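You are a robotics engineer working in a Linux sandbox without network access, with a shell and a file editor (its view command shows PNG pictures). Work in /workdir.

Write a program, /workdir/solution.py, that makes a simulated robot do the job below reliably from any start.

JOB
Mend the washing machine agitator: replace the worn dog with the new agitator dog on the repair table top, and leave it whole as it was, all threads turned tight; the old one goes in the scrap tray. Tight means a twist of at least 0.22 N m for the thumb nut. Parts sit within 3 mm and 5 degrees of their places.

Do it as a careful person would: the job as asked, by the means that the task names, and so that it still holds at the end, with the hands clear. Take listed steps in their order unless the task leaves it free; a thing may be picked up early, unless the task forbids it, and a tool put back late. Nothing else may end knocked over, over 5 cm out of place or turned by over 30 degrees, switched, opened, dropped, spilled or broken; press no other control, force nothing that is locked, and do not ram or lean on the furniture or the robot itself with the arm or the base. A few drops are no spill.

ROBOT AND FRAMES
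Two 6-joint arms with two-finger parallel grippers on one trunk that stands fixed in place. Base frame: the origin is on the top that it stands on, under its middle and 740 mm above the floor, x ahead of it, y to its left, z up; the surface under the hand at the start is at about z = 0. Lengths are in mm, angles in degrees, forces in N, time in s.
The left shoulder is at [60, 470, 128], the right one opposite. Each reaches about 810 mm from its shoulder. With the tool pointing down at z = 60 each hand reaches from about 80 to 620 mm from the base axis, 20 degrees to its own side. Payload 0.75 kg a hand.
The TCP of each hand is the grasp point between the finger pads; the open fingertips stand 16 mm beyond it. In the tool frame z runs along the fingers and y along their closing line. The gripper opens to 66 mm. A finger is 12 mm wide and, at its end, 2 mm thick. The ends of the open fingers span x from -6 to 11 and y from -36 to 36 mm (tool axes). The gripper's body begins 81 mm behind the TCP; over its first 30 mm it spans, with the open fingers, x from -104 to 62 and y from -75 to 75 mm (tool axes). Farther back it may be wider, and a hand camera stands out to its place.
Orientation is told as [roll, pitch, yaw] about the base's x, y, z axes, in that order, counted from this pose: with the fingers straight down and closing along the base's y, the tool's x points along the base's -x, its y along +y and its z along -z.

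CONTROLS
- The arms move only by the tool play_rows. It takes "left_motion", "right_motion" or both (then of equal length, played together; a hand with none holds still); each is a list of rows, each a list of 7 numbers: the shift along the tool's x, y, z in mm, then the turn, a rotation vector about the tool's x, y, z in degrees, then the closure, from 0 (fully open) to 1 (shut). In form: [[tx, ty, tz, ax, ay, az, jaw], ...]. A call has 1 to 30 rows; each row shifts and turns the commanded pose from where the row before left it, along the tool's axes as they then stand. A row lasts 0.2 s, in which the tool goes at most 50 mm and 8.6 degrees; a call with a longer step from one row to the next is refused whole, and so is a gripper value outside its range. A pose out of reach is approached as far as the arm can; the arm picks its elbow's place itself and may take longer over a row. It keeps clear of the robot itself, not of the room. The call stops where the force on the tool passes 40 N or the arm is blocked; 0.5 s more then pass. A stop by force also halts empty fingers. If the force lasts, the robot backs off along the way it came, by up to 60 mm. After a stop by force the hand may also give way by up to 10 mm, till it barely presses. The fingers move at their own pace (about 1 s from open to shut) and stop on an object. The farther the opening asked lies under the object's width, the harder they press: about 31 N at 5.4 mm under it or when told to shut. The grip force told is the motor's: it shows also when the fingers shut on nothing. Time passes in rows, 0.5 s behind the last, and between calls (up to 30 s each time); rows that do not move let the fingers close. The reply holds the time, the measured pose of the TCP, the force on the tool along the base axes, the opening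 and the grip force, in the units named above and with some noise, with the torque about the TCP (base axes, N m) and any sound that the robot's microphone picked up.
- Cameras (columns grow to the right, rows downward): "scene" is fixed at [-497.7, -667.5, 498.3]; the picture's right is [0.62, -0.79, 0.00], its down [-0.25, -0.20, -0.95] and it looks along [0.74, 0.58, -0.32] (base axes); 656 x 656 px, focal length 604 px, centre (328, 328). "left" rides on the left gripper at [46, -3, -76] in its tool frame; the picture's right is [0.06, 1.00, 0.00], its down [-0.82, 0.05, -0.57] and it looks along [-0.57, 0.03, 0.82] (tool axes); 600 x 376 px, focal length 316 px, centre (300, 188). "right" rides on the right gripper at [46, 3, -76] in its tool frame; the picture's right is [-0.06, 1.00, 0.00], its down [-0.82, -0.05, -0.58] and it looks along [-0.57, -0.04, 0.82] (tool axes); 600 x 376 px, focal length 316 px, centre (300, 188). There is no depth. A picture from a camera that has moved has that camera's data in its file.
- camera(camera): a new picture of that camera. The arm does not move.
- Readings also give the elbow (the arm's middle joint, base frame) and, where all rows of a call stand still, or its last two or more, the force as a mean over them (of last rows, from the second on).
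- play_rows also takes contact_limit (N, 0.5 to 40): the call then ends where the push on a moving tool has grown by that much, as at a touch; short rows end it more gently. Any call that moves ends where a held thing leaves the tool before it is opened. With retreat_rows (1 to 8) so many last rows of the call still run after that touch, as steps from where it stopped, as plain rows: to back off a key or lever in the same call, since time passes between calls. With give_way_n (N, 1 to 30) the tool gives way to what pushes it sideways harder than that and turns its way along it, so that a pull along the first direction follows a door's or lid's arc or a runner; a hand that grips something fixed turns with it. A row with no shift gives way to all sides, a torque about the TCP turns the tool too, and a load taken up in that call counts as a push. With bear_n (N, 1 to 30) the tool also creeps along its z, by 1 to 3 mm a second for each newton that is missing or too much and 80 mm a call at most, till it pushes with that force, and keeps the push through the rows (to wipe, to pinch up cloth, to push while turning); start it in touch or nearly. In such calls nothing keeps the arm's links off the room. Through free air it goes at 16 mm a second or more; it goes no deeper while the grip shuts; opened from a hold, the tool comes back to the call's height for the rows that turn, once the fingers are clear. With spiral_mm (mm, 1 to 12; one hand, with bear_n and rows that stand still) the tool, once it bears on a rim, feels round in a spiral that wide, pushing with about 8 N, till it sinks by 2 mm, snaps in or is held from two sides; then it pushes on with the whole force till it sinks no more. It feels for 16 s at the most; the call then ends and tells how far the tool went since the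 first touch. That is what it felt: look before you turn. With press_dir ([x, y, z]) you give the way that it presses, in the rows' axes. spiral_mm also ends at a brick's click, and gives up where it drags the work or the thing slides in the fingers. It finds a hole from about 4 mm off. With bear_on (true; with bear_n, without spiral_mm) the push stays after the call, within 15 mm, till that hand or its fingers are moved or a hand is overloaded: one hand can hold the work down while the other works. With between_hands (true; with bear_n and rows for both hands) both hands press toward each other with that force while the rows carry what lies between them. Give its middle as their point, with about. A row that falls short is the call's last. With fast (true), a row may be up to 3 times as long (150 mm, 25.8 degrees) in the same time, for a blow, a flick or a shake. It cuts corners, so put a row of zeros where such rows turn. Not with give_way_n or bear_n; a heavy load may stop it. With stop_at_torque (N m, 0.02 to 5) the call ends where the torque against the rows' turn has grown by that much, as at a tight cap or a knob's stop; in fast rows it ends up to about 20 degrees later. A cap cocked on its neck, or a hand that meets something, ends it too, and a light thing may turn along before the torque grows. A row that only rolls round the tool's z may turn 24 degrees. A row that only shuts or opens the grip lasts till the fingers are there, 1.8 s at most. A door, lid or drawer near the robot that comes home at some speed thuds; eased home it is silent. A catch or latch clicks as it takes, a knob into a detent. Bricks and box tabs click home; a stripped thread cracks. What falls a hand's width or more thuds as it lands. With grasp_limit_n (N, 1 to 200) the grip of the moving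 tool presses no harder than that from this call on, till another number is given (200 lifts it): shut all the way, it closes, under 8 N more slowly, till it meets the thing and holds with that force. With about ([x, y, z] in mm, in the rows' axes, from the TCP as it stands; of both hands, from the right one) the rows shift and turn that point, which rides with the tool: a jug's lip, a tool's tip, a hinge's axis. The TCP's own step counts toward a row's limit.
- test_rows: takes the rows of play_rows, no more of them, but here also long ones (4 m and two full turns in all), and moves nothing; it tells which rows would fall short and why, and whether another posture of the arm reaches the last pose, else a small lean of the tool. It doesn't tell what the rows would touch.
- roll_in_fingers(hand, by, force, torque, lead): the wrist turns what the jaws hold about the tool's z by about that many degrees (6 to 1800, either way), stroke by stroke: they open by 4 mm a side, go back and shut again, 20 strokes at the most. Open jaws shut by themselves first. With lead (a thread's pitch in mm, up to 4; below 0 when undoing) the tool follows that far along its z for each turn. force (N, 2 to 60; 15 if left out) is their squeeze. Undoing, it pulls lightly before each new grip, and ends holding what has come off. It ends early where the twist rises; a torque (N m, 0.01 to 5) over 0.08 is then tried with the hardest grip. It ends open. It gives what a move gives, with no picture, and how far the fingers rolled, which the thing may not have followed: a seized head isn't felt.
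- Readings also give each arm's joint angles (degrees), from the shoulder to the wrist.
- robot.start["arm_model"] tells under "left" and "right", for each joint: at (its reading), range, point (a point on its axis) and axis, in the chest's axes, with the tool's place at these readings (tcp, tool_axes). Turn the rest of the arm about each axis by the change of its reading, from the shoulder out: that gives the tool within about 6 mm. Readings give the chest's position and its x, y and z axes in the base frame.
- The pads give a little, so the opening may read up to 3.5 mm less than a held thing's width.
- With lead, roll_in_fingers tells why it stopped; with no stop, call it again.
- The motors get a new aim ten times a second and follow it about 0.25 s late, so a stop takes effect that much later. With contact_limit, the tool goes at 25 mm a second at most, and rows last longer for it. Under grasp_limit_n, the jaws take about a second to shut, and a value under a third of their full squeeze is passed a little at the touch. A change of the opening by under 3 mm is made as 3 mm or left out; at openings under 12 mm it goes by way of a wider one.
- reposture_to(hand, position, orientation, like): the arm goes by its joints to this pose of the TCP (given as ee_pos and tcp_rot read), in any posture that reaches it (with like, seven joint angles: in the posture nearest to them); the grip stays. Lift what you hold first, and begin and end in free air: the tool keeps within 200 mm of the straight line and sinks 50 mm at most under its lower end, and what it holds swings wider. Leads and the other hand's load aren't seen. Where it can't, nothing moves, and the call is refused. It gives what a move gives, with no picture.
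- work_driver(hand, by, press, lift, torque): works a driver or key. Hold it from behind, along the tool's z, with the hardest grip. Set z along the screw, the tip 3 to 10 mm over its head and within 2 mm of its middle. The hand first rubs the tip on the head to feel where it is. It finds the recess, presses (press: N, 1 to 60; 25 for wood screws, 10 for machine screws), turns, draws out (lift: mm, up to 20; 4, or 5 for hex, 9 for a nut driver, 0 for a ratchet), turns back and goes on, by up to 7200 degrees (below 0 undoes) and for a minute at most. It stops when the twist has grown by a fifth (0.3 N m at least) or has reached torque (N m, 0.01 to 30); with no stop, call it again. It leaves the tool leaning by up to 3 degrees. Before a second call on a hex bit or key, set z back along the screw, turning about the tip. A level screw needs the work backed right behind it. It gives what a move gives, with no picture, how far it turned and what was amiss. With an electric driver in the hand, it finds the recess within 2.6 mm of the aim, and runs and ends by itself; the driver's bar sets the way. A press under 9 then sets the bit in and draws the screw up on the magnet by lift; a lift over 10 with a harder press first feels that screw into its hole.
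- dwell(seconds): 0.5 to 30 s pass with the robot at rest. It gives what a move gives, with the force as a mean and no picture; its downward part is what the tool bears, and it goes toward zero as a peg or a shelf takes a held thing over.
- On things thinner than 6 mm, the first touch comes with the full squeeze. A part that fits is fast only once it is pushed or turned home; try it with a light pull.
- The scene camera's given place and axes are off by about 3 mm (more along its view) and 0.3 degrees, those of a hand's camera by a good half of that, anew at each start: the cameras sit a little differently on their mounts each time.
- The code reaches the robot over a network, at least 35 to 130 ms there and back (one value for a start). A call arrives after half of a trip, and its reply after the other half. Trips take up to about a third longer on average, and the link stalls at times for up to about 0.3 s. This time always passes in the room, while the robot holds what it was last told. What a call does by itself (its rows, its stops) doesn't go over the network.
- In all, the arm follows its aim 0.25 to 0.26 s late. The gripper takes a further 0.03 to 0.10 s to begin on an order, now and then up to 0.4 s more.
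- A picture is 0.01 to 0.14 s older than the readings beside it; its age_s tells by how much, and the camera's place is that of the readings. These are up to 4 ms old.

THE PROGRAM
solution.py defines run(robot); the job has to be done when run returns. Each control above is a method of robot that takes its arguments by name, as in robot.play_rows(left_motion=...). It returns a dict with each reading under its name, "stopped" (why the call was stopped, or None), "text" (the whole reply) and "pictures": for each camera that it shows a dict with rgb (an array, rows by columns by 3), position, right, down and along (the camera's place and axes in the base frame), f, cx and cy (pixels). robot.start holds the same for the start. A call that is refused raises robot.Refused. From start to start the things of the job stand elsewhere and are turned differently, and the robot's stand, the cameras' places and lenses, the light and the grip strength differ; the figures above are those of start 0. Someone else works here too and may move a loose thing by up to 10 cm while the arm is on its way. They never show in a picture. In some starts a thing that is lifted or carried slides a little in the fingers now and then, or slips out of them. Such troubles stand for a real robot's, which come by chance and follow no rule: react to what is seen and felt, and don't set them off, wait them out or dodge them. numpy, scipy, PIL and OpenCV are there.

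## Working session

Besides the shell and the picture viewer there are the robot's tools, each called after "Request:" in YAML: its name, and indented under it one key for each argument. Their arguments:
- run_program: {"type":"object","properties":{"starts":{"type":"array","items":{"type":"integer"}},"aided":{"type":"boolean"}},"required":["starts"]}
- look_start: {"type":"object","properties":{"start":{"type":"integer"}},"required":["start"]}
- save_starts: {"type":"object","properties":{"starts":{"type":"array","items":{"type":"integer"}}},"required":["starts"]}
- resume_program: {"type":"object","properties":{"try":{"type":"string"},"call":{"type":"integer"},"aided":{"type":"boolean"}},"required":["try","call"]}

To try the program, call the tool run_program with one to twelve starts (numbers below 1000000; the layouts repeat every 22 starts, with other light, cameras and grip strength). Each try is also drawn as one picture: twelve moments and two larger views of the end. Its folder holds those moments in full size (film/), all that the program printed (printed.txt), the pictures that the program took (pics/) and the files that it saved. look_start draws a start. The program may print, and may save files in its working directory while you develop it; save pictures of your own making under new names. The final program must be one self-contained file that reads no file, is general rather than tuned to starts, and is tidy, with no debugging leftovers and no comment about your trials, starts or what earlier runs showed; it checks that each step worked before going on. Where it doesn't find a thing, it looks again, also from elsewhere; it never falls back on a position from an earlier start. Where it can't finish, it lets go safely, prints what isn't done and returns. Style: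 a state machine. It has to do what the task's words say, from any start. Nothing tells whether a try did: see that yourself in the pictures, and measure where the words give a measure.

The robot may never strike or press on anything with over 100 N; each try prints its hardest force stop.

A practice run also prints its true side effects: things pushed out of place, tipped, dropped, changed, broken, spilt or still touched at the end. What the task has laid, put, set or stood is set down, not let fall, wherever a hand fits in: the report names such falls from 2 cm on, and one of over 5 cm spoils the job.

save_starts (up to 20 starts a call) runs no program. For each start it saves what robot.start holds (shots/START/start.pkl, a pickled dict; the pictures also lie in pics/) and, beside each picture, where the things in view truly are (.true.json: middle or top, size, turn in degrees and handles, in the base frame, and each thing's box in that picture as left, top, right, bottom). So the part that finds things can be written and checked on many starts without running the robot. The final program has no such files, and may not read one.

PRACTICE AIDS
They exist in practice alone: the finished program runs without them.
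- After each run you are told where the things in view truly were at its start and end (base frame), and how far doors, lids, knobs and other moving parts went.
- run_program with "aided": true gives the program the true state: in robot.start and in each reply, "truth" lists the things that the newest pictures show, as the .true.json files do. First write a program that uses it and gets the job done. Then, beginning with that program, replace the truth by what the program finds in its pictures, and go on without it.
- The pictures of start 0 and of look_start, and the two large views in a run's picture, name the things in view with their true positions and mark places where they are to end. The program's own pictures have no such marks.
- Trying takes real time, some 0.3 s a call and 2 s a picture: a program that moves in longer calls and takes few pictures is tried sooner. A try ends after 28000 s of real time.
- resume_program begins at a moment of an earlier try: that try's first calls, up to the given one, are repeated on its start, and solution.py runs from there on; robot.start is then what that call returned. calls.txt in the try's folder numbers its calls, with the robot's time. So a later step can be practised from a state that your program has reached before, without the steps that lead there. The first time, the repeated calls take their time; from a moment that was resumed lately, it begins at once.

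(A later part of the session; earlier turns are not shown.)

```bash
cd /workdir && cat src/e_arm.py src/f_calibration.py
```

```text
# ---------------------------------------------------------------- one arm

SAG = np.array([0, -0.145, -0.12, -0.85, -0.1, 0])  # degrees for each N m that the motors give way
FLEX = np.array([0, 0, 0, -0.3, -0.28, -3.0])  # degrees for each N m that the links bend beyond the readings
FRICTION, FRICTION_BY_LOAD = np.array([0.3, 0.02, 0.4, 0.12, 0.07, 0.29]), np.array([0, 0.088, 0, 0, 0, 0])
LOWEST, HIGHEST = np.array([-60, -60, 22, -100, 15, -172]), np.array([75, 68, 165, 100, 123, 172])
FINGER = np.array([(6.5, 0, 17), (-5, 0, 17), (6.5, 2.5, 17), (-17, 0, -55), (25, 25, -56), (-17, 60, -55),
                   (22, 60, -58)])
FINGER_BALLS = np.array([(0, 0, 10, 6), (0, 3, -8, 12), (0, 7, -30, 20), (0, 12, -55, 27)])
HAND_BALLS = np.array([(0, -55, -85, 27), (0, 0, -85, 27), (0, 55, -85, 27), (52, 0, -84, 26), (-80, 0, -115, 32),
                       (-45, 0, -120, 28), (0, 0, -140, 40), (0, 0, -200, 50)])
WIDEST = 66.
HOUSING = 162.  # how far the palm keeps from the axis of the shoulder's housing
LIGHT_PULL = 10.  # N, as read: more than the joints' friction, too little to lift the agitator


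def camera_pose(picture):
    pose = shift(*picture['position'])
    axes = np.transpose([picture[axis] for axis in ('right', 'down', 'along')])
    pose[:3, :3] = Rotation.from_matrix(axes).as_matrix()
    return pose


class Arm:
    """Moves the true tool, as far as the calibration knows it, in spite of soft joints and friction."""

    def __init__(self, robot, side):
        self.robot, self.side, self.sign = robot, side, 1 if side == 'left' else -1
        self.shoulder = shift(60, 470 * self.sign, 128)
        self.errors = np.zeros(12)  # of the six joints' zeros, and of the camera's seat
        self.load = self.hold = None  # the thing in the fingers, and its pose in the tool's frame
        self.closure = 0.
        self.wood = None  # the hues of the table top in this hand's camera
        self.sound = None  # the last one that this arm's moves have made
        self.shunned = []  # the postures in which it was blocked
        self.note(robot.start)
        self.resume()
        self.mount = inv(self.shoulder @ links(self.joints)[2]) @ camera_pose(robot.start['pictures'][side])

    def note(self, reply):
        roll, pitch, yaw = reply[self.side + '_tcp_rot']
        reading = upright(*reply[self.side + '_ee_pos'], yaw) @ turn(1, pitch) @ turn(0, roll) @ DOWN
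        self.joints = posture(inv(self.shoulder) @ reading)
        self.gap, self.lift = reply[self.side + '_finger_gap'], reply[self.side + '_force'][2]
        self.torque = reply[self.side + '_torque'][2]
        self.sound = [self.sound, *re.findall(r'heard: (?:\w+, )*(\w+)', reply['text'])][-1]

    def resume(self):
        """Takes the command up again from where the arm stands."""
        self.command = links(self.joints + SAG * weight(self.joints))[2]
        self.trim, self.bias = np.zeros(6), np.zeros(6)

    def tool(self, joints):
        return self.shoulder @ links(joints + self.errors[:6] + FLEX * weight(joints))[2]

    @property
    def pose(self):
        return self.tool(self.joints)

    @property
    def eye(self):
        return twist(self.errors[6:]) @ self.mount

    def solve(self, pose):
        joints = posture(inv(self.shoulder) @ pose) - self.errors[:6]
        return joints - FLEX * weight(joints)

    def leeway(self, joints):
        """How far the joints are from their nearest limit, or the palm from the shoulder's housing; below 0 where the
        arm cannot go. A leaning hand needs more room."""
        inward, tool = joints * [-self.sign, 1, 1, 1, 1, 1], links(joints)[2]
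        palm = np.maximum((tool @ [0, 0, -80, 1])[..., :3] + [0, 0, 30], [-np.inf, -np.inf, 0])
        beside = (norm(palm, axis=-1) - HOUSING - 35 * norm(tool[..., :2, 2], axis=-1)) / 3
        return np.nan_to_num(np.minimum(np.minimum(inward - LOWEST, HIGHEST - inward).min(-1), beside), nan=-99)

    def send(self, commands, **options):
        """Plays the commanded poses; tells whether a stop that was asked for ended them."""
        poses, stop = [self.command], None
        for command in commands:
            step = untwist(inv(poses[-1]) @ command)
            count = int(max(norm(step[:3]) / 48, norm(step[3:]) / (8.2 if norm(step[3:5]) > 1e-5 else 23))) + 1
            poses += list(poses[-1] @ twist(np.linspace(0, 1, count + 1)[1:, None] * step))
        for first in range(0, len(poses) - 1, 30):
            leg = np.array(poses[first:first + 31])
            rows = [[*step.round(4).tolist(), self.closure] for step in untwist(inv(leg[:-1]) @ leg[1:])]
            reply = self.robot.play_rows(**{self.side + '_motion': rows}, **options)
            self.command = leg[-1]
            self.note(reply)
            stop = reply['stopped'] or ('out of reach' if 'out of reach' in reply['text'] else None)
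            if stop:
                self.resume()
                break
        if self.load and self.gap < self.load.width - 6:
            raise Lost(self.load, 'has left the fingers')
        if stop and not options:
            self.shunned.append(self.joints)
            raise Blocked(f'the {self.side} arm was stopped: {stop}')
        return bool(stop)

    def follow(self, path, touching=False):
        """Runs through the postures, leading each joint by its friction. In free air it learns from the miss."""
        last, way, ways = self.joints, np.zeros(6), []
        for joints in path:
            moved = abs(joints - last) > 0.03
            way, last = np.where(moved, np.sign(joints - last), way), np.where(moved, joints, last)
            ways.append(way)
        torques, sweep = weight(path), abs(path[-1] - self.joints)
        self.trim = self.bias + (self.trim - self.bias) * np.exp(-sweep / 1.5)
        rest = path + SAG * torques + self.trim
        commands = rest + np.array(ways) * (FRICTION + FRICTION_BY_LOAD * abs(torques))
        if touching:
            self.send(links(commands)[2])
            return
        self.send(links(np.vstack([commands, commands[-1], commands[-1], rest[-1]]))[2])
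        self.trim = self.trim - np.clip(self.joints - path[-1], -2, 2) * np.where(way != 0, 0.8, 0.5)
        self.bias = self.bias + (self.trim - self.bias) * 0.3 * (sweep > 1)

    def line(self, start, goal, step=25.):
        move, spin = goal[:3, 3] - start[:3, 3], untwist(inv(start) @ goal) * [0, 0, 0, 1, 1, 1]
        count = int(max(norm(move) / step, norm(spin) / 6)) + 1
        share = np.arange(1, count + 1)[:, None] / count
        return self.solve(shift(*(move * share).T) @ start @ twist(spin * share))

    def arc(self, start, goal):
        """The postures of a move by the joints."""
        ends = self.solve(np.array([start, goal]))
        if np.isnan(ends).any():
            return ends
        fine = np.linspace(*ends, 30)
        tools = self.tool(fine)
        steps = untwist(inv(tools[:-1]) @ tools[1:])
        count = int(29 * max(norm(steps[:, :3], axis=1).max() / 35, norm(steps[:, 3:], axis=1).max() / 7)) + 1
        return np.linspace(*ends, count + 1)[1:]

    def go(self, goal, step=25., touching=False):
        path = self.line(self.pose, goal, step)
        if self.leeway(path).min() < min(-1., self.leeway(self.joints) - 0.5):
            raise Blocked(f'the {self.side} arm cannot reach far enough')
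        self.follow(path, touching)

    def rise(self, height, step=25.):
        self.go(shift(z=height) @ self.pose, step)

    def settle(self, goal, within=0.8, tries=5):
        """Creeps onto the goal, with as few joints as will do."""
        scale = np.array([within, within, 1, 0.6, 0.6, 0.7])
        for _ in range(tries):
            miss = offset(self.pose, goal) / scale
            if max(norm(miss[:2]), *abs(miss)) < 1:
                return
            rates = np.array([offset(tool, goal) / scale - miss for tool in self.tool(self.joints + np.eye(6) / 10)]).T
            for used in ([3, 4], [3, 4, 5], [1, 3, 4], [2, 3, 4], [0, 3, 4, 5], [1, 2, 3, 4], range(6)):
                change = np.zeros(6)
                change[used] = -np.linalg.lstsq(rates[:, used], miss, rcond=None)[0]
                if abs(miss + rates @ change).max() < 0.8:
                    break
            self.follow((self.joints + change / 10)[None])

    def lower(self, goal, step, slant=np.array([0, 0, 1])):
        """Goes down to the goal, step by step till something bears; tells how far above it that was."""
        drop = self.pose[2, 3] - goal[2, 3]
        for height in np.linspace(drop, 0, int(abs(drop) / step) + 2)[1:]:
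            self.follow(self.solve(shift(*height * slant) @ goal)[None], touching=True)
            before, drop = drop, self.pose[2, 3] - goal[2, 3]
            lagging = drop - height > 2.8 and before - drop < 0.3 * step
            if self.lift > (6 if lagging else 16):
                break
        return drop

    def pull(self, force):
        """Pulls up step by step, with that force at most; tells whether the hand came along with nothing heavy
        hanging on it, and else goes back."""
        start = self.pose
        for height in range(3, 22, 3):
            self.follow(self.solve(shift(z=height) @ start)[None], touching=True)
            if self.lift < -force:
                break
            if self.lift > -LIGHT_PULL and self.pose[2, 3] > start[2, 3] + 5:
                return True
        self.go(start, 2, touching=True)
        return False

    def relax(self):
        self.follow(self.joints[None], touching=True)

    def spin(self, angle, advance=0., step=20., **options):
        """Turns the tool about its own axis, clockwise from above, and moves it on like a screw."""
        share = np.linspace(0, 1, int(abs(angle) / step) + 2)[1:]
        return self.send(self.command @ shift(z=advance * share) @ turn(2, angle * share), **options)

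    def grip(self, gap):
        self.closure = float(np.clip(1 - gap / WIDEST, 0, 1))
        if gap:
            self.load = None
        self.send(self.command[None])

    def balls(self, joints, gap, load=None):
        """The middles and radii of balls that cover the forearm, the hand and its load."""
        elbow, _, tool = (self.shoulder @ link for link in links(joints + self.errors[:6]))
        fingers = [(FINGER_BALLS + [0, gap / 2, 0, 0]) * [1, side, 1, 1] for side in (1, -1)]
        hand = np.vstack([*fingers, HAND_BALLS])
        if load:
            hand = np.vstack([hand, np.c_[carry(self.hold, load.hull), np.zeros(len(load.hull))]])
        middles = np.concatenate([carry(tool, hand[:, :3]), carry(elbow, lattice([0], [0], [0, 80, 160, 240]))], -2)
        return middles, np.r_[hand[:, 3], np.full(4, 42)]

    def look(self):
        return View(self, self.robot.camera(camera=self.side)['pictures'][self.side])
# ---------------------------------------------------------------- calibration

Sighting = collections.namedtuple('Sighting', 'arm joints seen stand weight')
LIKELY_ERRORS = np.array([1, 1, 1, 3, 1.5, 2.5, 1.5, 1.5, 3, 0.2, 0.2, 0.2])


class Calibration:
    """Learns the errors of joints and cameras from pictures of the agitator, which stands upright on the table."""

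    def __init__(self, arms):
        self.arms = arms
        self.stands, self.sightings = [], []

    def add(self, view, shape):
        """Takes in a picture of the shape at its latest stand; tells whether it showed the shape well."""
        view.place()
        stand, slack = self.stands[-1], (80, 80, 40, 5, 5, 1)
        if len(view.edges(shape, stand)[0]) < 250:
            return False
        far = stand
        for across, up, tilts, blur in ((span(80, 10), span(25, 25), span(6, 6), 5),
                                        (span(14, 7), span(24, 12), span(6, 3), 3),
                                        (span(6, 3), span(10, 5), span(3, 1.5), 1.5)):
            steps = lattice(across, across, up, tilts, tilts, [0])
            steps[:, :3] += np.cross([0, 0, 150], np.radians(steps[:, 3:]))
            far = view.search(shape, far, steps, blur)
        near = view.search(shape, stand, shifts(6, 1.5, 6, 2), 1)
        fit = max((view.refine(shape, guess, stand, slack, windows=(5, 4, 3, 3, 2, 1.5, 1.5))
                   for guess in (far, near)), key=lambda fit: fit.edges)
        if fit.edges < 0.58 or not fit.good:
            return False
        blur = 0.3 + 0.4 * view.grain(shape, stand)
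        doubt = inv(fit.information[:5, :5] + np.eye(5) / 900) * 4 + np.diag([blur, blur, blur, 0.15, 0.15]) ** 2
        self.sightings.append(Sighting(view.arm, view.joints, inv(view.pose) @ fit.pose, len(self.stands) - 1,
                                       np.linalg.cholesky(inv(doubt)).T))
        self.solve()
        return True

    def misses(self, unknowns):
        stands, misses = unknowns[24:].reshape(-1, 2), []
        for arm, errors in zip(self.arms, unknowns[:24].reshape(2, 12)):
            arm.errors = errors
            misses.append(errors / LIKELY_ERRORS)
            own = [sighting[1:] for sighting in self.sightings if sighting.arm is arm]
            if own:
                joints, seen, stand, weights = map(np.array, zip(*own))
                poses = arm.tool(joints) @ arm.eye @ seen
                miss = np.c_[poses[:, :2, 3] - stands[stand], poses[:, 2, 3], np.degrees(poses[:, 1::-1, 2]) * [-1, 1]]
                misses.append((weights @ miss[..., None]).ravel())
        return np.concatenate(misses)

    def solve(self):
        unknowns = np.concatenate([arm.errors for arm in self.arms] + [stand[:2, 3] for stand in self.stands])
        for loss in ('soft_l1', 'cauchy'):
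            unknowns = least_squares(self.misses, unknowns, loss=loss, f_scale=2.5, max_nfev=25).x
        self.misses(unknowns)
        self.stands = [upright(*place) for place in unknowns[24:].reshape(-1, 2)]
```

```bash
cd /workdir && cat src/g_room.py
```

```text
# ---------------------------------------------------------------- the things on the table

CLEAR_OF_STUD = 222.  # the height of a part's bottom when it is lifted off the agitator
HOVER = 35.  # how far above its aim a hand pauses to look
LEANS = np.unique(np.outer([-1, 1], [0, 15, 30, 40, 47, 53, 60, 75, 90, 110, 130]))
TABLE = lattice(np.arange(-60, 760, 20), span(700, 20), [0])


class Thing:
    """Its shape is what a camera sees, its bulk what an arm keeps away from. It has a pose while it is known to
    stand on the table. It is sought at each of the yaws, or as it was turned, then fitted by each of its sides,
    give or take twirl. Its flanks are its poses when it has fallen over, first on its side."""

    sides, flanks = (0,), ()

    def __init__(self, name, shape, bulk, radius, yaws=None, twirl=0.):
        self.name, self.shape, self.bulk, self.radius, self.yaws, self.twirl = name, shape, bulk, radius, yaws, twirl
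        self.pose = None


class Part(Thing):
    """The fingers open to opening, take it at the height grip and then read width. On the agitator its bottom lies
    at the height seat, give or take the play, and it meets nothing above the height gate."""

    play, likeness = shifts(0, 1, 9, 0.25), 0.4

    def __init__(self, name, shape, radius, height, grip, width, opening, seat, gate):
        super().__init__(name, shape, Shape(rings=[(0, radius, 0, height)]), radius)
        self.grip, self.width, self.opening, self.seat, self.gate = grip, width, opening, shift(z=seat), gate
        self.hull = np.vstack([[0, 0, 0], circle(radius, 0, 30)[::2, :3], circle(radius, 0.7 * height, 30)[::2, :3]])
        self.grasps, self.skews = np.arange(0, 360, 30), np.zeros(12)
        self.seated_holds, self.berth = self.holds(self.grasps), None
        self.flanks = ([shift(z=radius) @ turn(1, 90) @ shift(z=-height / 2)] * (height > radius)
                       + [shift(z=height) @ turn(1, 180)] * (radius < 20))

    def holds(self, yaws, leans=(0,)):
        """Its poses in the frame of a tool that grips it at these yaws and leans."""
        yaw, lean = lattice(yaws, leans).T
        height = self.grip - 9 + 3 * np.sin(np.radians(2 * abs(lean))).clip(0)
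        return inv(shift(z=height) @ turn(2, yaw) @ turn(1, lean) @ DOWN @ shift(z=-9))

    def loose_holds(self, pose):
        """All holds by which it may be taken up from the pose, and what speaks against each. Fallen over, it is taken
        high enough to spare the table; a big part leaves the fingers no room beyond 75 degrees."""
        leans = LEANS[(abs(LEANS) <= 75) | (self.radius < 20)]
        holds = self.holds(self.grasps + self.skews, leans)
        lack = (13 - (pose @ inv(holds) @ shift(z=9))[:, 2, 3]).clip(0) * lies(pose)
        return holds @ inv(pose) @ shift(z=-lack) @ pose, np.repeat(abs(self.skews) / 4, len(leans))


class Dog(Part):
    """In its pocket it is held upright with the camera outside, or leaning out with the camera inside. Off the table
    it may be taken somewhat askew, if need be."""

    play = shifts(1.5, 0.5)

    def __init__(self, name, shape, sides, likeness):
        super().__init__(name, shape, radius=12, height=22, grip=27, width=17.3, opening=32, seat=112, gate=121)
        self.sides, self.likeness, self.seat, self.twirl = sides, likeness, POCKETS[0], 45
        self.grasps, self.skews = lattice(np.arange(0, 360, 90), span(34, 17)).T
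        self.flanks[:1] = shift(z=9) @ turn(1, 90) @ turn(2, sides) @ shift(z=-11)
        self.seated_holds = np.vstack([self.holds([180]), self.holds([0], [30])])


class Agitator:
    """The base, turned as its carrier is, with the parts that are on it."""

    name, radius, yaws, sides, flanks = 'agitator', 110, None, (0,), ()

    def __init__(self, *parts):
        self.parts, self.pose = list(parts), None

    def has(self, name):
        return any(part.name == name for part in self.parts)

    def without(self, *left_out):
        """What shows of it, but for the dog that is changed; the sleeve hides the carrier, and the cup the nut."""
        hidden = ['new dog', 'worn dog'] + ['nut'] * self.has('cup')
        shown = [part.shape.at(part.seat) for part in self.parts if part not in left_out and part.name not in hidden]
        return sum(shown, BASE + (STUD if self.has('sleeve') else CARRIER))

    @property
    def shape(self):
        return self.without()

    @property
    def bulk(self):
        base = Shape(rings=[(0, 110, 0, 22), (0, 88, 0, 42), (0, 62, 0, 60), (0, 42, 0, 134), (0, 25, 0, 210)])
        return sum((part.bulk.at(part.seat) for part in self.parts), base)

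    @property
    def twirl(self):
        return 0 if self.has('sleeve') else 45


Move = collections.namedtuple('Move', 'effort arm hold goal')


class Room:
    """What is known of the things on the table, and where that lets the arms go."""

    def __init__(self):
        self.cup = Part('cup', CUP, radius=42, height=73, grip=71, width=28, opening=54, seat=161, gate=185)
        self.nut = Part('nut', NUT, radius=17, height=18, grip=20, width=32.5, opening=48, seat=176, gate=213)
        self.retainer = Part('retainer', RETAINER, radius=45, height=20, grip=24, width=38.4, opening=51, seat=156,
                             gate=213)
        self.sleeve = Part('sleeve', SLEEVE, radius=62, height=96, grip=99, width=46.2, opening=66, seat=60, gate=140)
        self.sleeve.bulk = Shape(rings=[(0, 62, 0, 72), (0, 45, 72, 81), (0, 24, 81, 96)])
        self.sleeve.flanks = [shift(z=53) @ turn(1, 107) @ shift(z=-48)]  # on its auger, the neck slopes down
        self.worn_dog = Dog('worn dog', WORN_DOG, sides=(0, 90), likeness=0.4)
        self.new_dog = Dog('new dog', NEW_DOG, sides=(0, 90, 180, 270), likeness=0.65)
        self.agitator = Agitator(self.worn_dog, self.sleeve, self.retainer, self.nut, self.cup)
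        self.tray = Thing('scrap tray', TRAY, block((-65, 65), (-50, 50), 0, 22), 65, range(0, 180, 30), 23)
        self.leaflet = Thing('leaflet', LEAFLET, LEAFLET, 210, range(-120, -59, 10), 8)
        self.clutter = TABLE[:1]  # the points of the table that were not seen to be bare
        self.table, self.wall = TABLE, 560.  # the points of the table, and how far ahead the wall behind it stands
        self.lane = None  # the poses through which the agitator is slid

    @staticmethod
    def bare(views):
        return np.max([view.sample(view.tone(WOOD), view.pixels(TABLE)[None])[0] for view in views], 0) > 0.1

    def note_table(self, views):
        """The table ends where hardly any wood is seen."""
        inside, bare = np.ones(len(TABLE), bool), self.bare(views)
        for along in TABLE.T[:2]:
            lines, counts = np.unique(along[bare], return_counts=True)
            lines = lines[counts > counts.max() / 4]
            inside &= (along >= lines.min()) & (along <= lines.max())
        self.table, self.wall = TABLE[inside], TABLE[inside, 0].max() - 10

    def note_clutter(self, views):
        self.clutter = TABLE[~self.bare(views) & (apart(shift(*TABLE.T), self.agitator.pose) > 150)]

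    def standing(self, *ignored):
        things = (self.agitator, self.tray, self.leaflet, self.cup, self.nut, self.retainer, self.sleeve,
                  self.worn_dog, self.new_dog)
        return [thing for thing in things if thing.pose is not None and thing not in ignored]

    def place_of(self, part):
        return self.agitator.pose @ part.seat if part in self.agitator.parts else part.pose

    def blockers(self, view, *ignored):
        """The shapes that may hide something from the view, with their poses."""
        load = [(view.arm.load.shape, view.tool @ view.arm.hold)] if view.arm.load else []
        return FIXTURES + load + [(thing.shape, thing.pose) for thing in self.standing(*ignored)]

    def distance(self, points, *ignored):
        bulks = FIXTURES + [(thing.bulk, thing.pose) for thing in self.standing(*ignored)]
        return np.min([self.wall - points[..., 0], *(bulk.distance(carry(inv(at), points)) for bulk, at in bulks)], 0)

    def clearance(self, arm, joints, gap, *ignored, load=None, low=1.):
        """How near each posture comes to anything. The height of the fingers' ends counts low times over."""
        middles, radii = arm.balls(joints, gap, load)
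        table = (middles[..., 2] - radii) * np.where(radii < 15, low, 1) + 5 * (radii > 0)
        return np.minimum(self.distance(middles, *ignored) - radii, table).min(-1)

    def effort(self, arm, tools, gap, *ignored):
        """How awkward each pose of the tool is; infinite where the arm cannot take it."""
        joints = arm.solve(tools)
        leeway = arm.leeway(joints)
        room = np.zeros(leeway.shape)
        room[leeway > 0] = self.clearance(arm, joints[leeway > 0], gap, *ignored, low=8)
        effort = (3 * ramp(leeway, 14, 0) ** 2 + 10 * ramp(room, 45, 5) ** 2 + abs(joints[..., 5]) / 600
                  + (180 - tilt_of(tools)) / 20 + 3 * ramp(tilt_of(tools), 150, 125) ** 2)
        for blocked in arm.shunned:
            effort += 6 * ramp(norm(joints - blocked, axis=-1), 50, 10)
        return np.where(room > 5, effort, np.inf)

    @staticmethod
    def hover(pose, hold):
        """Where the tool waits above a pose of a part: on the agitator, clear of the stud; where a fallen part's top
        slopes down, clear of its overhang."""
        height, overhang = pose[..., 2, 3] * ~lies(pose), 1.4 * HOVER * np.maximum(-pose[..., 2, 2], 0)
        return shift(overhang * pose[..., 0, 2], overhang * pose[..., 1, 2],
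                     np.maximum(HOVER, (CLEAR_OF_STUD - height) * (height > 45))) @ pose @ inv(hold)

    def handling(self, arm, part, poses, holds, *ignored):
        """For each pose of the part and each hold, the effort of taking it up or setting it down there."""
        poses = poses[:, None]
        return np.maximum(*(self.effort(arm, tools, part.opening, part, *ignored)
                            for tools in (poses @ inv(holds), self.hover(poses, holds))))

    def headroom(self, arm):
        """How far the hand has to rise to get clear of things."""
        heights = np.arange(0, 210, 10)
        joints = arm.solve(shift(z=heights) @ arm.pose)
        room = self.clearance(arm, joints, arm.gap, load=arm.load).clip(None, 20)
        return heights[np.where(arm.leeway(joints) > 0, room, -np.inf).argmax()]

    def spots(self, part, step=25):
        """Bare places on the table for the part, and how cramped each is."""
        places = lattice(np.arange(40, 520, step), span(610, step), [0])
        places = places[norm(abs(places) - [60, 470, 0], axis=1) > HOUSING + 33]
        room = np.minimum(self.distance(places, part), cKDTree(self.clutter).query(places)[0]) - part.radius
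        poses = shift(*places[room > 16].T)[:, None] @ turn(2, np.arange(0, 360, 60))
        return poses.reshape(-1, 4, 4), np.repeat(4 * ramp(room[room > 16], 70, 16) ** 2, 6)

    def parking(self, part, near, count=None):
        """So many of the best spots for the part to wait on, and their costs."""
        spots, cramped = self.spots(part)
        costs = cramped / 4 + apart(spots, near) / 20 + 40 * self.in_lane(part, spots)
        best = np.argsort(costs)[:count]
        return spots[best], costs[best]

    def in_lane(self, part, poses):
        """Whether the agitator would meet the part there; only the cup is off while it is slid."""
        gaps = apart(poses[..., None, :, :], self.lane).min(-1) - self.agitator.radius - part.radius
        return (gaps < 25) & (part is self.cup)

    def plan(self, arms, part, goals, costs=0., within=None):
        """The next move that brings the part to one of the goals within the tray or the agitator, or on the table;
        where no hand can do it in one, a move to a spot on the way. A hand that holds the part goes on with it."""
        on_stud, moves, ways = part in self.agitator.parts and part is not self.cup, [], []
        for arm in arms:
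            if arm.load is part:
                holds, take = arm.hold[None], np.zeros(1)
            elif any(other.load is part for other in arms):
                continue
            else:
                holds, take = (part.seated_holds, 0) if on_stud else part.loose_holds(self.place_of(part))
                take = take + self.handling(arm, part, self.place_of(part)[None], holds, self.support(part))[0]
            holds, take = holds[take < np.inf], take[take < np.inf]
            if len(holds):
                ways.append((arm, holds, take))
                effort = take + self.finish(arm, part, goals, holds, within) + np.reshape(costs, (-1, 1))
                moves.append(cheapest(effort, arm, holds, goals))
        if within and all(move.effort > 9 for move in moves):
            spots, onward = self.spots(part, 45)
            every = part.holds(np.unique(part.grasps), span(30, 30))
            onward = onward + apart(spots, goals[0]) / 200
            onward = onward + np.min([(self.handling(arm, part, spots, every)
                                       + self.finish(arm, part, goals, every, within).min(0)).min(1)
                                      for arm in arms], 0)
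            spots, onward = spots[onward < np.inf], onward[onward < np.inf]
            for arm, holds, take in ways:
                effort = take + self.handling(arm, part, spots, holds) + onward[:, None] + 5
                moves.append(cheapest(effort, arm, holds, spots))
        return best_of(moves, f'no hand can bring the {part.name} to its place')

    def righting(self, arms, part):
        """The goals for a part that has fallen over, and their costs: upright, or else handily on its side."""
        spots, costs = self.spots(part, 45)
        costs += apart(spots, part.pose) / 100
        lying, holds = shift(z=4) @ spots @ part.flanks[0], part.holds([0, 180], (-47, 47))
        onward = costs + 12 + np.min([self.handling(arm, part, lying, holds).min(1) for arm in arms], 0)
        best, rolls = np.argsort(onward)[:200], turn(2, np.unique(part.grasps))
        lying = (lying[best, None] @ rolls).reshape(-1, 4, 4)
        return np.vstack([spots, lying]), np.r_[costs, np.repeat(onward[best], len(rolls))]

    def support(self, part):
        """What the part stands in."""
        if part in self.agitator.parts:
            return self.agitator
        return self.tray if apart(part.pose, self.tray.pose) < 50 else None

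    def finish(self, arm, part, goals, holds, within):
        """The effort of each goal with each hold; on the agitator only holds like the part's seated ones will do."""
        effort = self.handling(arm, part, goals, holds, within)
        if within is self.agitator:
            axes = np.einsum('hij,sij->hs', holds[:, :3, :3], part.seated_holds[:, :3, :3])
            effort[:, axes.max(1) < 1 + 2 * np.cos(np.radians(14))] = np.inf
        return effort

    def seating(self, arm, part):
        """The easiest way for the arm to hold the part on its seat."""
        goals = (self.agitator.pose @ part.seat)[None]
        effort = self.handling(arm, part, goals, part.seated_holds, self.agitator)
        return best_of([cheapest(effort, arm, part.seated_holds, goals)], f'no hand can reach the {part.name}')

    def track(self, goal):
        """The poses of the agitator on its straight way to the goal."""
        start = self.agitator.pose
        return nudge(start, np.linspace(0, 1, 7)[:, None] * offset(goal, start) * [1, 1, 0, 0, 0, 0])

    def hauling(self, arms, part, goal):
        """The best way to slide the agitator by the part straight to the goal."""
        poses, holds = self.track(goal) @ part.seat, part.holds(np.arange(0, 360, 15), span(40, 10))
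        return best_of([cheapest(self.handling(arm, part, poses, holds, self.agitator).max(0, keepdims=True), arm,
                                 holds, [goal]) for arm in arms], 'no hand can slide the agitator')

    def workplace(self, arms):
        """The arm that is to work on the agitator, and where that should stand for it. The parts get their berths."""
        home, options = self.agitator.pose, []
        for arm in arms:
            poses = nudge(home, shifts(280, 10))
            poses = poses[self.distance(poses[:, :3, 3], self.agitator) > self.agitator.radius + 16]
            effort = self.handling(arm, self.sleeve, poses @ self.sleeve.seat, self.sleeve.holds(span(120, 120)),
                                   self.agitator).min(1) + apart(poses, home) / 70 + (apart(poses, home) > 0)
            poses, effort = poses[effort < np.inf], effort[effort < np.inf]
            # All round the stud the hand must have room, and but for the wrist's roll reach the pockets.
            pockets = turn(2, np.arange(0, 360, 30)) @ POCKETS[0] @ inv(self.worn_dog.seated_holds[0])
            joints = arm.solve(poses[:, None] @ pockets)
            leeway = arm.leeway(joints * [1, 1, 1, 1, 1, 0]).min(1)
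            room = self.clearance(arm, joints, self.nut.opening, self.agitator).min(1)
            effort += 4 * ramp(leeway, 8, 0) ** 2 + 6 * ramp(room, 45, 10) ** 2
            options += [(effort[i], arm, poses[i]) for i in np.flatnonzero((leeway > 1) & (room > 10))]
        tried, plans = [], []
        for effort, arm, pose in sorted(options, key=lambda option: option[0]):
            if len(plans) < 4 and len(tried) < 20 and all(apart(pose, other) > 35 for other in tried):
                tried.append(pose)
                room = self.distance(self.track(pose)[:, :3, 3], self.agitator) - self.agitator.radius
                if room.min() < min(12, room[0] - 1):
                    continue
                with contextlib.suppress(Blocked):
                    effort += sum(self.hauling(arms, part, pose).effort for part in (self.nut, self.cup)) / 2
                    carrying, berths = self.rehearse(arms, arm, pose)
                    plans.append((effort + 6 * ramp(room[1:].min(), 60, 10) ** 2 + carrying / 3, arm, pose, berths))
        if not plans:
            raise Failure('there is no place where a hand can work on the agitator')
        _, arm, pose, berths = min(plans, key=lambda plan: plan[0])
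        self.lane = self.track(pose)
        for part in self.agitator.parts:
            part.berth = berths.get(part.name)
        return arm, pose

    def rehearse(self, arms, worker, pose):
        """The effort of all the carrying if the agitator stood at the pose, and the parts' berths. The biggest part
        chooses first; the middle of the table stays free for passing things from hand to hand. The cup comes off
        before the agitator is slid, so it must wait out of the way."""
        room, effort, berths = copy.deepcopy(self), 0., {}
        room.lane = self.track(pose)
        for part in (room.sleeve, room.retainer, room.nut, room.cup):
            room.agitator.pose = room.lane[0 if part is room.cup else -1]
            spots, costs = room.spots(part)
            costs += (3 * ramp(abs(spots[:, 1, 3]), 240, 80) + 4 * ramp(apart(spots, room.new_dog.pose), 170, 70)
                      + apart(spots, pose) / 300)
            if part is room.cup:
                costs += np.minimum(room.handling(worker, part, spots, part.seated_holds[::3]).min(1), 10)
                costs[room.in_lane(part, spots)] = np.inf
            move = room.plan(arms if part is room.cup else [worker], part, spots[costs < np.inf], costs[costs < np.inf])
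            room.agitator.parts.remove(part)
            part.pose, berths[part.name], effort = move.goal, move.goal, effort + move.effort
        room.agitator.pose = pose
        effort += room.plan(arms, room.worn_dog, *room.scrap(), room.tray).effort
        return effort + room.plan(arms, room.new_dog, pose @ POCKETS, 0, room.agitator).effort, berths

    def seek(self, thing, shape, views):
        """All places for the thing, and how well the colours there agree with the shape's in the views."""
        step = np.clip(thing.radius / 4, 8, 20)
        places = lattice(np.arange(-60, self.wall, step), span(700, step), [0])
        places = places[cKDTree(self.table).query(places)[0] < 50]
        places = places[self.distance(places, thing) > min(thing.radius / 2, 30)]
        yaws = thing.yaws or [0 if thing.pose is None else yaw_of(thing.pose)]
        middles, scores = places + [0, 0, shape.skin[:, 2].mean()], np.zeros((len(places), len(yaws)))
        poses = shift(*places.T)[:, None] @ turn(2, yaws)
        for view in views:
            eye = view.pose[:3, 3]
            behind = eye + (middles - eye) * eye[2] / (eye[2] - middles[:, 2:])
            seen = view.open_to(behind, shift(), self.blockers(view, thing))
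            seen &= norm(view.pixels(middles) - view.centre, axis=1) < 450
            mask = view.backed(self.table) if isinstance(thing, Part) else 1  # the wall is as pale as some parts
            scores[seen] += view.colour(shape, poses[seen].reshape(-1, 4, 4), mask=mask).clip(0).reshape(-1, len(yaws))
        return poses.reshape(-1, 4, 4), scores.ravel()

    def scrap(self):
        """The goals for the worn dog in the tray, and their costs; it may lie there as it has fallen."""
        places = lattice([-20, 0, 20], [0], [4], np.arange(0, 360, 30))
        goals, costs = self.tray.pose @ upright(*places.T), abs(places[:, 0]) / 20
        flanks = self.worn_dog.flanks
        return np.vstack([goals, *(goals @ flank for flank in flanks)]), np.r_[costs, np.tile(costs + 4, len(flanks))]

    def vantage(self, arm, thing, point, distances, tried, lowest=110., aim=17.):
        """The effort and pose of the tool for a good look at the point, unlike those from the postures tried."""
        yaw, lean, distance = lattice(np.arange(0, 360, 20), span(45, 15), distances).T
        sight = arm.eye[:3, 3] + distance[:, None] * turn(1, -aim)[:3, 2]
        tools = shift(*point) @ turn(2, yaw) @ turn(1, lean) @ DOWN @ shift(*-sight.T)
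        joints, eyes = arm.solve(tools), (tools @ arm.eye)[:, None, :3, 3]
        effort = self.effort(arm, tools, WIDEST) + distance / 100 + 5 * ramp(abs(joints[:, 3]), 35, 60)
        effort += 10 * (self.distance(point + (eyes - point) * np.linspace(0.1, 1, 16)[:, None], thing).min(1) < 5)
        for other in tried:
            effort += 8 * ramp(norm((joints - other) * [1, 1, 1, 1.5, 1.5, 0.5], axis=1), 80, 0)
        effort = np.where((tools[:, 2, 3] > lowest) & (effort < np.inf), effort, np.inf)
        return effort.min(), tools[effort.argmin()]

    def route(self, arm, goal):
        """The legs of a way to the goal: straight there if that is clear, else up or in, across, and down."""
        def detours(pose):
            out = pose[:2, 3] - arm.shoulder[:2, 3]
            straight = shift(*pose[:3, 3]) @ turn(2, yaw_of(pose)) @ DOWN
            for height, radius in lattice([0, 160, 270, 315, 350, 400], [900, 420, 320, 220]):
                step = [*out * (min(radius / norm(out), 1) - 1), max(height - pose[2, 3], 0)]
                if any(step):
                    yield shift(*step) @ (pose if radius > 500 else straight)

        def safety(legs):
            path = np.vstack([arm.joints, *legs])
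            if arm.leeway(path).min() < min(0, *arm.leeway(path[[0, -1]]) - 0.5):
                return -np.inf
            path = np.linspace(path[:-1], path[1:], 2).reshape(-1, 6)
            path = np.vstack([path, (path[:len(path) // 2] + path[len(path) // 2:]) / 2])
            places = arm.tool(path)[:, :3, 3]
            ends = np.minimum(*(norm(places - pose[:3, 3], axis=1) for pose in (start, goal)))
            room = self.clearance(arm, path, arm.gap, load=arm.load)
            return min((room + np.maximum(28 - 0.15 * ends, 0)).min(), 30)

        start = arm.pose
        if safety([arm.arc(start, goal)]) >= 30:
            return [arm.arc(start, goal)]
        ups = [(start, [])] + [(via, [arm.line(start, via)]) for via in detours(start)]
        downs = [(goal, [])] + [(via, [arm.line(via, goal)]) for via in detours(goal)]
        ups, downs = ([(via, legs) for via, legs in ends if not legs or arm.leeway(legs[0]).min() > -1]
                      for ends in (ups, downs))
        ways = sorted((up + [arm.arc(top, far)] + down for top, up in ups for far, down in downs),
                      key=lambda legs: sum(map(len, legs)) + 2 * len(legs))
        best = (12, None)
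        for legs in ways:
            best = max(best, (safety(legs), legs), key=lambda way: way[0])
            if best[0] >= 30:
                break
        if not best[1]:
            raise Blocked(f'there is no clear way for the {arm.side} arm')
        return best[1]


def cheapest(efforts, arm, holds, goals):
    """The move of least effort, from a table of goals by holds."""
    if not efforts.size:
        return Move(np.inf, arm, None, None)
    goal, hold = np.unravel_index(efforts.argmin(), efforts.shape)
    return Move(efforts[goal, hold], arm, holds[hold], goals[goal])


def best_of(moves, trouble):
    if all(move.effort == np.inf for move in moves):
        raise Blocked(trouble)
    return min(moves, key=lambda move: move.effort)
```

```bash
cd /workdir && cat src/h_scout.py src/i_fitter.py
```

```text
# ---------------------------------------------------------------- moving about and looking

class Scout:
    """Finds the things and keeps track of them. Only one arm at a time is away from its rest."""

    def __init__(self, robot):
        self.arms = [Arm(robot, side) for side in ('left', 'right')]
        self.room = Room()
        self.agitator = self.room.agitator
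        self.calibration = Calibration(self.arms)

    def fly(self, arm, goal):
        for leg in self.room.route(arm, goal):
            arm.follow(leg)

    def rest(self, arm):
        goal = upright(260, 470 * arm.sign, 360) @ DOWN
        if norm(offset(arm.pose, goal)[:3]) > 50:
            self.fly(arm, goal)

    def travel(self, arm, goal):
        for other in self.arms:
            if other is not arm:
                self.rest(other)
        self.fly(arm, goal)

    def sweep(self, arm):
        """Looks all round from high up, and learns the table's colour."""
        views = []
        for yaw in arm.sign * np.arange(105, -196, -60):
            self.travel(arm, upright(245, 250 * arm.sign, 350, yaw) @ shift(-80) @ DOWN)
            views.append(arm.look())
        near = TABLE[(abs(TABLE[:, 0] - 220) < 230) & (abs(TABLE[:, 1]) < 550)]
        hues = np.vstack([view.sample(view.hues(), view.pixels(near)[None])[0][view.shows(near, ())] for view in views])
        hues = hues[hues[:, 2] > np.median(hues[:, 2]) - 0.7]
        arm.wood = np.median(hues[hues[:, 0] > np.percentile(hues[:, 0], 40)], 0).astype(np.float32)
        return views

    def guess(self, thing, shape, views):
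        poses, scores = self.room.seek(thing, shape, views)
        thing.pose = poses[scores.argmax()]

    def learn(self, views):
        """Calibrates on the views that show most of the agitator first; those that fail get a second turn."""
        shape, stand = self.agitator.shape, self.calibration.stands[-1]
        views = sorted(views, key=lambda view: -len(view.edges(shape, stand)[0]))
        for _ in range(min(len(views), 2)):
            views = [view for view in views if not self.calibration.add(view, shape)]
        self.agitator.pose = self.calibration.stands[-1]
        return len(views)

    def circle_agitator(self, arm, count, lowest):
        """Calibrates the arm on count views of the agitator from postures as unlike as may be."""
        views = []
        while count:
            if len(views) == 10:
                raise Failure(f'the {arm.side} camera cannot make out the agitator')
            middle, tried = self.agitator.pose[:3, 3] + [0, 0, 130], [view.joints for view in views]
            self.travel(arm, self.room.vantage(arm, self.agitator, middle, (250, 320, 410, 530, 680), tried, lowest)[1])
            views.append(arm.look())
            count -= not self.learn(views[-1:])
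        return views

    def look_at(self, thing, point, distance, views):
        """A view of the point, by the hand that is best placed, unlike the earlier views."""
        lowest = 320 if thing in (self.agitator, self.room.leaflet) else 140
        options = []
        for arm in self.arms:
            tried = [view.joints for view in views if view.arm is arm]
            options.append((*self.room.vantage(arm, thing, point, distance * np.array([1, 1.3, 1.7, 2.2]), tried,
                                               lowest), arm))
        effort, pose, arm = min(options, key=lambda option: option[0])
        if effort == np.inf:
            return None
        self.travel(arm, pose)
        return arm.look()

    def sight(self, view, thing, guess, reach, turned=True, flanks=()):
        """Takes the thing's pose from the view; tells whether the view showed it within reach of the guess, or plainly
        lying there on one of the flanks. The knurled nut has fewer clean edges than the rest."""
        def plain(fit):
            return (fit.edges > (0.52 if thing is self.room.nut else 0.7)
                    and view.shows(carry(fit.pose, thing.shape.skin[:, :3]), blockers).mean() > 0.6)

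        blockers, twirl = self.room.blockers(view, thing), max(thing.twirl, 15 * lies(guess))
        if turned:
            fits = [view.find(thing.shape, guess @ turn(2, side), reach, twirl, blockers) for side in thing.sides]
        else:
            fits = [view.find(thing.shape, guess, within, min(twirl, 4), blockers) for within in (4, reach)]
        best = max(fits, key=lambda fit: fit.merit + 0.08 * (fit is fits[0]))
        if best.edges < 0.75:
            fits = [view.find(thing.shape, upright(*guess[:2, 3], 0, yaw) @ flank, reach, 23, blockers)
                    for flank in flanks for yaw in range(0, 360, 45)]
            best = max([best, *filter(plain, fits)], key=lambda fit: fit.merit + 0.02 * (fit is best))
        if best.good:
            thing.pose = settled(best.pose)
        return best.good

    def inspect(self, arm, thing, turned=True):
        """Measures the thing afresh from where the arm stands; unless it may be turned, its yaw is nearly known."""
        view = arm.look()
        if not self.sight(view, thing, thing.pose, 14, turned):
            raise Lost(thing, 'is not where it was')
        return view

    def locate(self, thing, earlier=()):
        """Finds the thing by its colours, and makes sure by a close look. As long as it does not show, the hands
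        look at what they have not seen of the table, nearest first to where it was."""
        origin = upright(250, 0) if thing.pose is None else thing.pose
        middle, views, refuted = thing.shape.skin[:, :3].mean(0), [], []
        origin = upright(*carry(origin, middle[None])[0, :2], 0, yaw_of(origin))
        unseen = self.room.table[np.argsort(apart(shift(*self.room.table.T), origin))]
        unseen = unseen[self.room.distance(unseen, thing) > 15]

        def likeliest():
            poses, scores = self.room.seek(thing, thing.shape, [*earlier, *views])
            scores *= sum(apart(poses, pose) < 30 for pose in refuted) < 2
            return poses[scores.argmax()] if scores.max() > 0.2 else None

        guess, flanks = (likeliest(), ()) if earlier else (origin, thing.flanks)
        while len(views) < 14 and len(unseen):
            if guess is None:
                view = self.look_at(thing, unseen[0], 350, views)
                unseen = unseen[norm(unseen - unseen[0], axis=1) > 60]
            else:
                view = self.look_at(thing, carry(guess, middle[None])[0], 150 + 1.5 * thing.radius, views)
                refuted.append(guess)
            if view:
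                views.append(view)
                unseen = unseen[~view.shows(unseen, self.room.blockers(view, thing))]
                if guess is not None and self.sight(view, thing, guess, 12 + thing.radius / 2, True, flanks):
                    return views
            guess = likeliest()
        raise Failure(f'the {thing.name} cannot be found')

    def gauge(self, view, part):
        """How far the part lies above its place on the agitator, or None if it is not there."""
        place, blockers = self.agitator.pose @ part.seat, [(self.agitator.without(part), self.agitator.pose)]
        pose = view.search(part.shape, place, part.play, 0.5, blockers, span(part.twirl / 15, 3))
        fit = view.refine(part.shape, pose, pose, (1, 1, 0.3, 1, 1, 0.1 + part.twirl / 15), blockers)
        return pose[2, 3] - place[2, 3] if fit.good and fit.edges > part.likeness else None

    def behold(self, arm):
        """Measures how the load lies in the fingers, where it may have slid down; tells whether that was seen."""
        view, part = arm.look(), arm.load
        before, steps = view.tool @ arm.hold, lattice(span(3, 1), span(1, 1), [0], [0], [0], [0])
        poses = (shift(z=np.arange(-18, 5))[:, None] @ view.tool @ twist(steps) @ arm.hold).reshape(-1, 4, 4)
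        pose = poses[np.argmax(view.scores(part.shape, poses, before, 1) - norm(offset(poses, before), axis=1) / 300)]
        expected = shift(z=min(pose[2, 3] - before[2, 3] + 2, 0)) @ before
        fit = view.refine(part.shape, pose, expected, (3, 1, 2, 0.5, 1.5, 0.1 + part.twirl / 45), axes=view.tool)
        if fit.good:
            arm.hold = inv(view.tool) @ fit.pose
        return fit.good

    def mounted(self, part):
        """Looks from several sides whether the part is on the agitator, and notes what was seen."""
        agitator, place, views = self.agitator, self.agitator.pose @ part.seat, []
        others = [other for other in agitator.parts if other is not part]
        agitator.parts, part.pose = others + [part], None
        for _ in range(3):
            view = self.look_at(agitator, place[:3, 3], 220, views)
            if view and self.sight(view, agitator, agitator.pose, 20) and self.gauge(view, part) is not None:
                return True
            views += [view] if view else []
        agitator.parts, part.pose = others, upright(*place[:2, 3], yaw=yaw_of(place))
        return False
# ---------------------------------------------------------------- handling the parts

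PITCH = 1.25  # of the stud's thread
NUT_DOWN, NUT_LOOSE = 176., 183.  # the height of the nut when it is tight, and when it lies on the thread's end
FIRM_TWIST = 0.46  # N m, as read: the 0.22 asked for, the wrist's friction and a margin
PROBES = 1.3 * np.array([(0, 0), (1, 0), (-1, 0), (0, 1), (0, -1), (1, 1), (-1, -1), (1, -1), (-1, 1), (2, 0), (-2, 0)])


class Fitter(Scout):
    """Takes parts up, carries them, and sets them down or in."""

    def holder(self, part):
        return self.agitator if part in self.agitator.parts else part

    def approach(self, part, plan):
        """Takes hold of the part as the plan says. The plan is made anew till a look from above bears it out."""
        for _ in range(4):
            move, place = plan(), self.room.place_of(part)
            move.arm.grip(part.opening)
            self.travel(move.arm, self.room.hover(place, move.hold))
            self.inspect(move.arm, self.holder(part))
            if abs(offset(self.room.place_of(part), place)).max() < 8:
                break
        arm, place = move.arm, self.room.place_of(part)
        grasp, hover = place @ inv(move.hold), self.room.hover(place, move.hold)
        slant = (hover - grasp)[:3, 3] / (hover - grasp)[2, 3]
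        arm.sound = None
        arm.go(shift(*28 * slant) @ grasp)
        arm.settle(shift(*28 * slant) @ grasp, 1.5, 3)
        if arm.lower(grasp, 7, slant) > 7:
            raise Lost(self.holder(part), 'stops the open fingers')
        self.inspect(arm, self.holder(part), turned=False)
        self.clasp(arm, part, move.hold)
        return arm

    def clasp(self, arm, part, hold):
        place = self.room.place_of(part)
        if abs(offset(place @ inv(hold), arm.pose)).max() > 12:
            raise Lost(self.holder(part), 'has moved')
        arm.settle(place @ inv(hold), 0.7)
        arm.grip(0)
        if arm.sound == 'pop':  # the grip has jarred the cup loose; let go, it settles straight and does not jam
            arm.grip(part.opening)
            arm.grip(0)
        if abs(arm.gap - part.width) > 3.5:
            raise Lost(part, 'was missed by the fingers')
        arm.load, arm.hold = part, shift(*(inv(arm.pose) @ place - hold)[:3, 3] * [1, 0, 1]) @ hold

    def lift(self, arm):
        """Draws the gripped part up, slowly at first; tells whether it came loose."""
        part = arm.load
        goal = self.room.hover(arm.pose @ arm.hold, arm.hold)
        if part is self.room.cup:  # it may be loose already, and the least dip would snap it home again
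            arm.send((shift(z=6) @ arm.command)[None])
        if not arm.pull(LIGHT_PULL if part is self.room.nut else 25):
            return False
        if part in self.agitator.parts:
            self.agitator.parts.remove(part)
        part.pose = None
        arm.go(shift(z=8) @ arm.pose, 3, touching=True)
        arm.go(goal, 12)
        self.behold(arm)
        return True

    def take(self, part, plan):
        arm = self.approach(part, plan)
        if not self.lift(arm):
            raise Lost(part, 'is stuck')
        return arm

    def release(self, arm):
        """Opens the fingers without a jerk and takes them straight up."""
        part, goal = arm.load, self.room.hover(arm.pose @ arm.hold, arm.hold)
        arm.relax()
        arm.grip(part.opening)
        arm.go(goal, 12)

    def set_down(self, arm, place):
        """A place that turns out to be blocked is not chosen again."""
        part = arm.load
        try:
            self.travel(arm, self.room.hover(place, arm.hold))
            self.behold(arm)
            goal = place @ inv(arm.hold)
            arm.go(shift(z=18) @ goal)
            if arm.lower(shift(z=-15) @ goal, 3) > 27:
                raise Blocked(f'the {part.name} meets something above the table')
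        except Blocked:
            self.room.clutter = np.vstack([self.room.clutter, place[:3, 3]])
            raise
        part.pose = settled(arm.pose @ arm.hold)
        self.release(arm)
        self.inspect(arm, part)

    def put_aside(self, arm):
        """Sets the load down on a free spot near its berth, or else near the hand; upright, if the hold allows."""
        part, hanging = arm.load, DOWN @ arm.hold
        spots, costs = self.room.parking(part, arm.pose if part.berth is None else part.berth)
        try:
            move = self.room.plan([arm], part, spots, costs)
        except Blocked:
            spots = shift(z=4 - carry(hanging, part.hull)[:, 2].min()) @ spots @ hanging
            move = self.room.plan([arm], part, spots, costs)
        self.set_down(arm, move.goal)

    def stand_up(self, part):
        """A part that has fallen over is taken with the hand leaning one way, and set down leaning the other."""
        for _ in range(5):
            if not lies(part.pose):
                return
            plan = functools.partial(self.room.plan, self.arms, part, *self.room.righting(self.arms, part))
            self.set_down(self.take(part, plan), plan().goal)
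            self.locate(part)
        raise Failure(f'the {part.name} does not stand up')

    def fetch(self, part, goals, within):
        """Gets the part into a hand that can bring it to one of the goals, passing it by the table if need be."""
        def plan():
            return self.room.plan(self.arms, part, *goals(), within)

        for _ in range(4):
            if not any(arm.load for arm in self.arms):
                self.take(part, plan)
            move = plan()
            if apart(move.goal, within.pose) < 40:
                return move.arm
            self.set_down(move.arm, move.goal)
        raise Failure(f'the {part.name} cannot be brought to the {within.name}')

    def insert(self, arm, part, high):
        """Lowers the part onto the agitator till it rests at most high above its seat; where it meets a rim, it is
        tried again a little to the side. Only a dog is small enough to leave the agitator in view."""
        def aim(x=0., y=0.):
            if not self.behold(arm):
                raise Lost(part, 'lies askew in the fingers')
            return self.agitator.pose @ part.seat @ inv(arm.hold) @ shift(x, y)

        gate = shift(z=part.gate - part.seat[2, 3])
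        self.travel(arm, self.room.hover(self.agitator.pose @ part.seat, arm.hold))
        arm.go(gate @ aim(), 12)
        for probe in PROBES:
            if isinstance(part, Dog):
                self.inspect(arm, self.agitator)
            goal = aim(*probe)
            arm.settle(gate @ goal, 0.5, 6)
            height = arm.lower(shift(z=-8) @ goal, 2.5 if part.radius < 40 else 3.5) - 8
            if height < -4:
                raise Lost(self.agitator, f'is not under the {part.name}')
            if height < high:
                self.agitator.parts.append(part)
                return height
            arm.rise((gate @ goal - arm.pose)[2, 3], 6)
        raise Lost(self.agitator, f'does not take the {part.name}')

    def press_cup(self, arm):
        """Pushes the gripped cup down, ever harder, till it snaps home."""
        start = arm.pose
        for depth in range(3, 31, 3):
            arm.follow(arm.solve(shift(z=-depth) @ start)[None], touching=True)
            if arm.sound == 'snap' or arm.lift > 27:
                return

    def slide(self, part, goal):
        """Slides the whole agitator along the table by the part. The hand trails, so it aims beyond the goal."""
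        for _ in range(5):
            if apart(self.agitator.pose, goal) < 5:
                return
            arm = self.approach(part, lambda: self.room.hauling(self.arms, part, goal))
            end = shift(*offset(goal, self.agitator.pose)[:2]) @ arm.pose
            start, aim = arm.pose, shift(z=-1.5) @ end
            try:
                for _ in range(4):
                    arm.go(aim, 8, touching=True)
                    if apart(arm.pose, end) < 1:
                        break
                    aim = shift(*offset(end, arm.pose)[:2] * 0.8) @ aim
            finally:
                self.agitator.pose = shift(*offset(arm.pose, start)[:2]) @ self.agitator.pose
            if arm.sound == 'pop':
                arm.relax()
                self.press_cup(arm)
            self.release(arm)
            self.inspect(arm, self.agitator)
        raise Failure('the agitator does not slide into place')

    def nut_hold(self, arm, roll):
        """The move by which the arm holds the nut on the stud with its wrist at that roll."""
        nut = self.room.nut
        holds = nut.holds(np.arange(0, 360, 5))
        rolls = arm.solve(self.agitator.pose @ nut.seat @ inv(holds))[:, 5]
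        return cheapest(abs(rolls - roll)[None], arm, holds, [None])

    def regrip_nut(self, arm, roll):
        """Lets the nut go, rolls the wrist, and takes the nut again where it is seen; tells its height."""
        nut = self.room.nut
        arm.relax()
        arm.grip(nut.opening)
        arm.spin(roll - arm.joints[5])
        height = self.gauge(self.inspect(arm, self.agitator), nut)
        if height is None:
            raise Lost(nut, 'is not seen on the stud')
        nut.seat = shift(z=height) @ nut.seat
        self.clasp(arm, nut, nut.holds([yaw_of(arm.pose) - yaw_of(self.agitator.pose)])[0])
        return nut.seat[2, 3]

    def turn_nut(self, arm, angle, press, **options):
        """Turns the gripped nut, bearing on it by press; tells whether a stop ended that."""
        nut, roll = self.room.nut, arm.joints[5]
        arm.go(shift(z=-press) @ arm.pose, touching=True)
        stopped = arm.spin(angle, angle * PITCH / 360, **options)
        nut.seat = shift(z=max(nut.seat[2, 3] - (arm.joints[5] - roll) * PITCH / 360, NUT_DOWN))
        return stopped

    def tighten_nut(self, arm):
        """Turns the nut on by small steps, bearing on it so that the base stays; tells whether the twist got firm."""
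        self.turn_nut(arm, 20, 4, step=2.5)
        for _ in range(5):
            if arm.torque < FIRM_TWIST:
                arm.spin(7, step=2.5)
        return arm.torque > FIRM_TWIST - 0.07

    def free(self, arm):
        """Leaves the hand open and clear of everything; a loose part in it is set down."""
        part = arm.load
        if part and arm.gap < part.width - 6:
            arm.load = None
            if part not in self.agitator.parts:
                part.pose = upright(*arm.pose[:2, 3], yaw=yaw_of(arm.pose @ arm.hold))
        elif part in self.agitator.parts:
            self.release(arm)
        if not arm.load and arm.gap < 60:
            arm.grip(arm.gap + 12)
        if self.room.headroom(arm):
            arm.rise(self.room.headroom(arm), 10)
        if arm.load:
            self.put_aside(arm)
        arm.grip(WIDEST)
```

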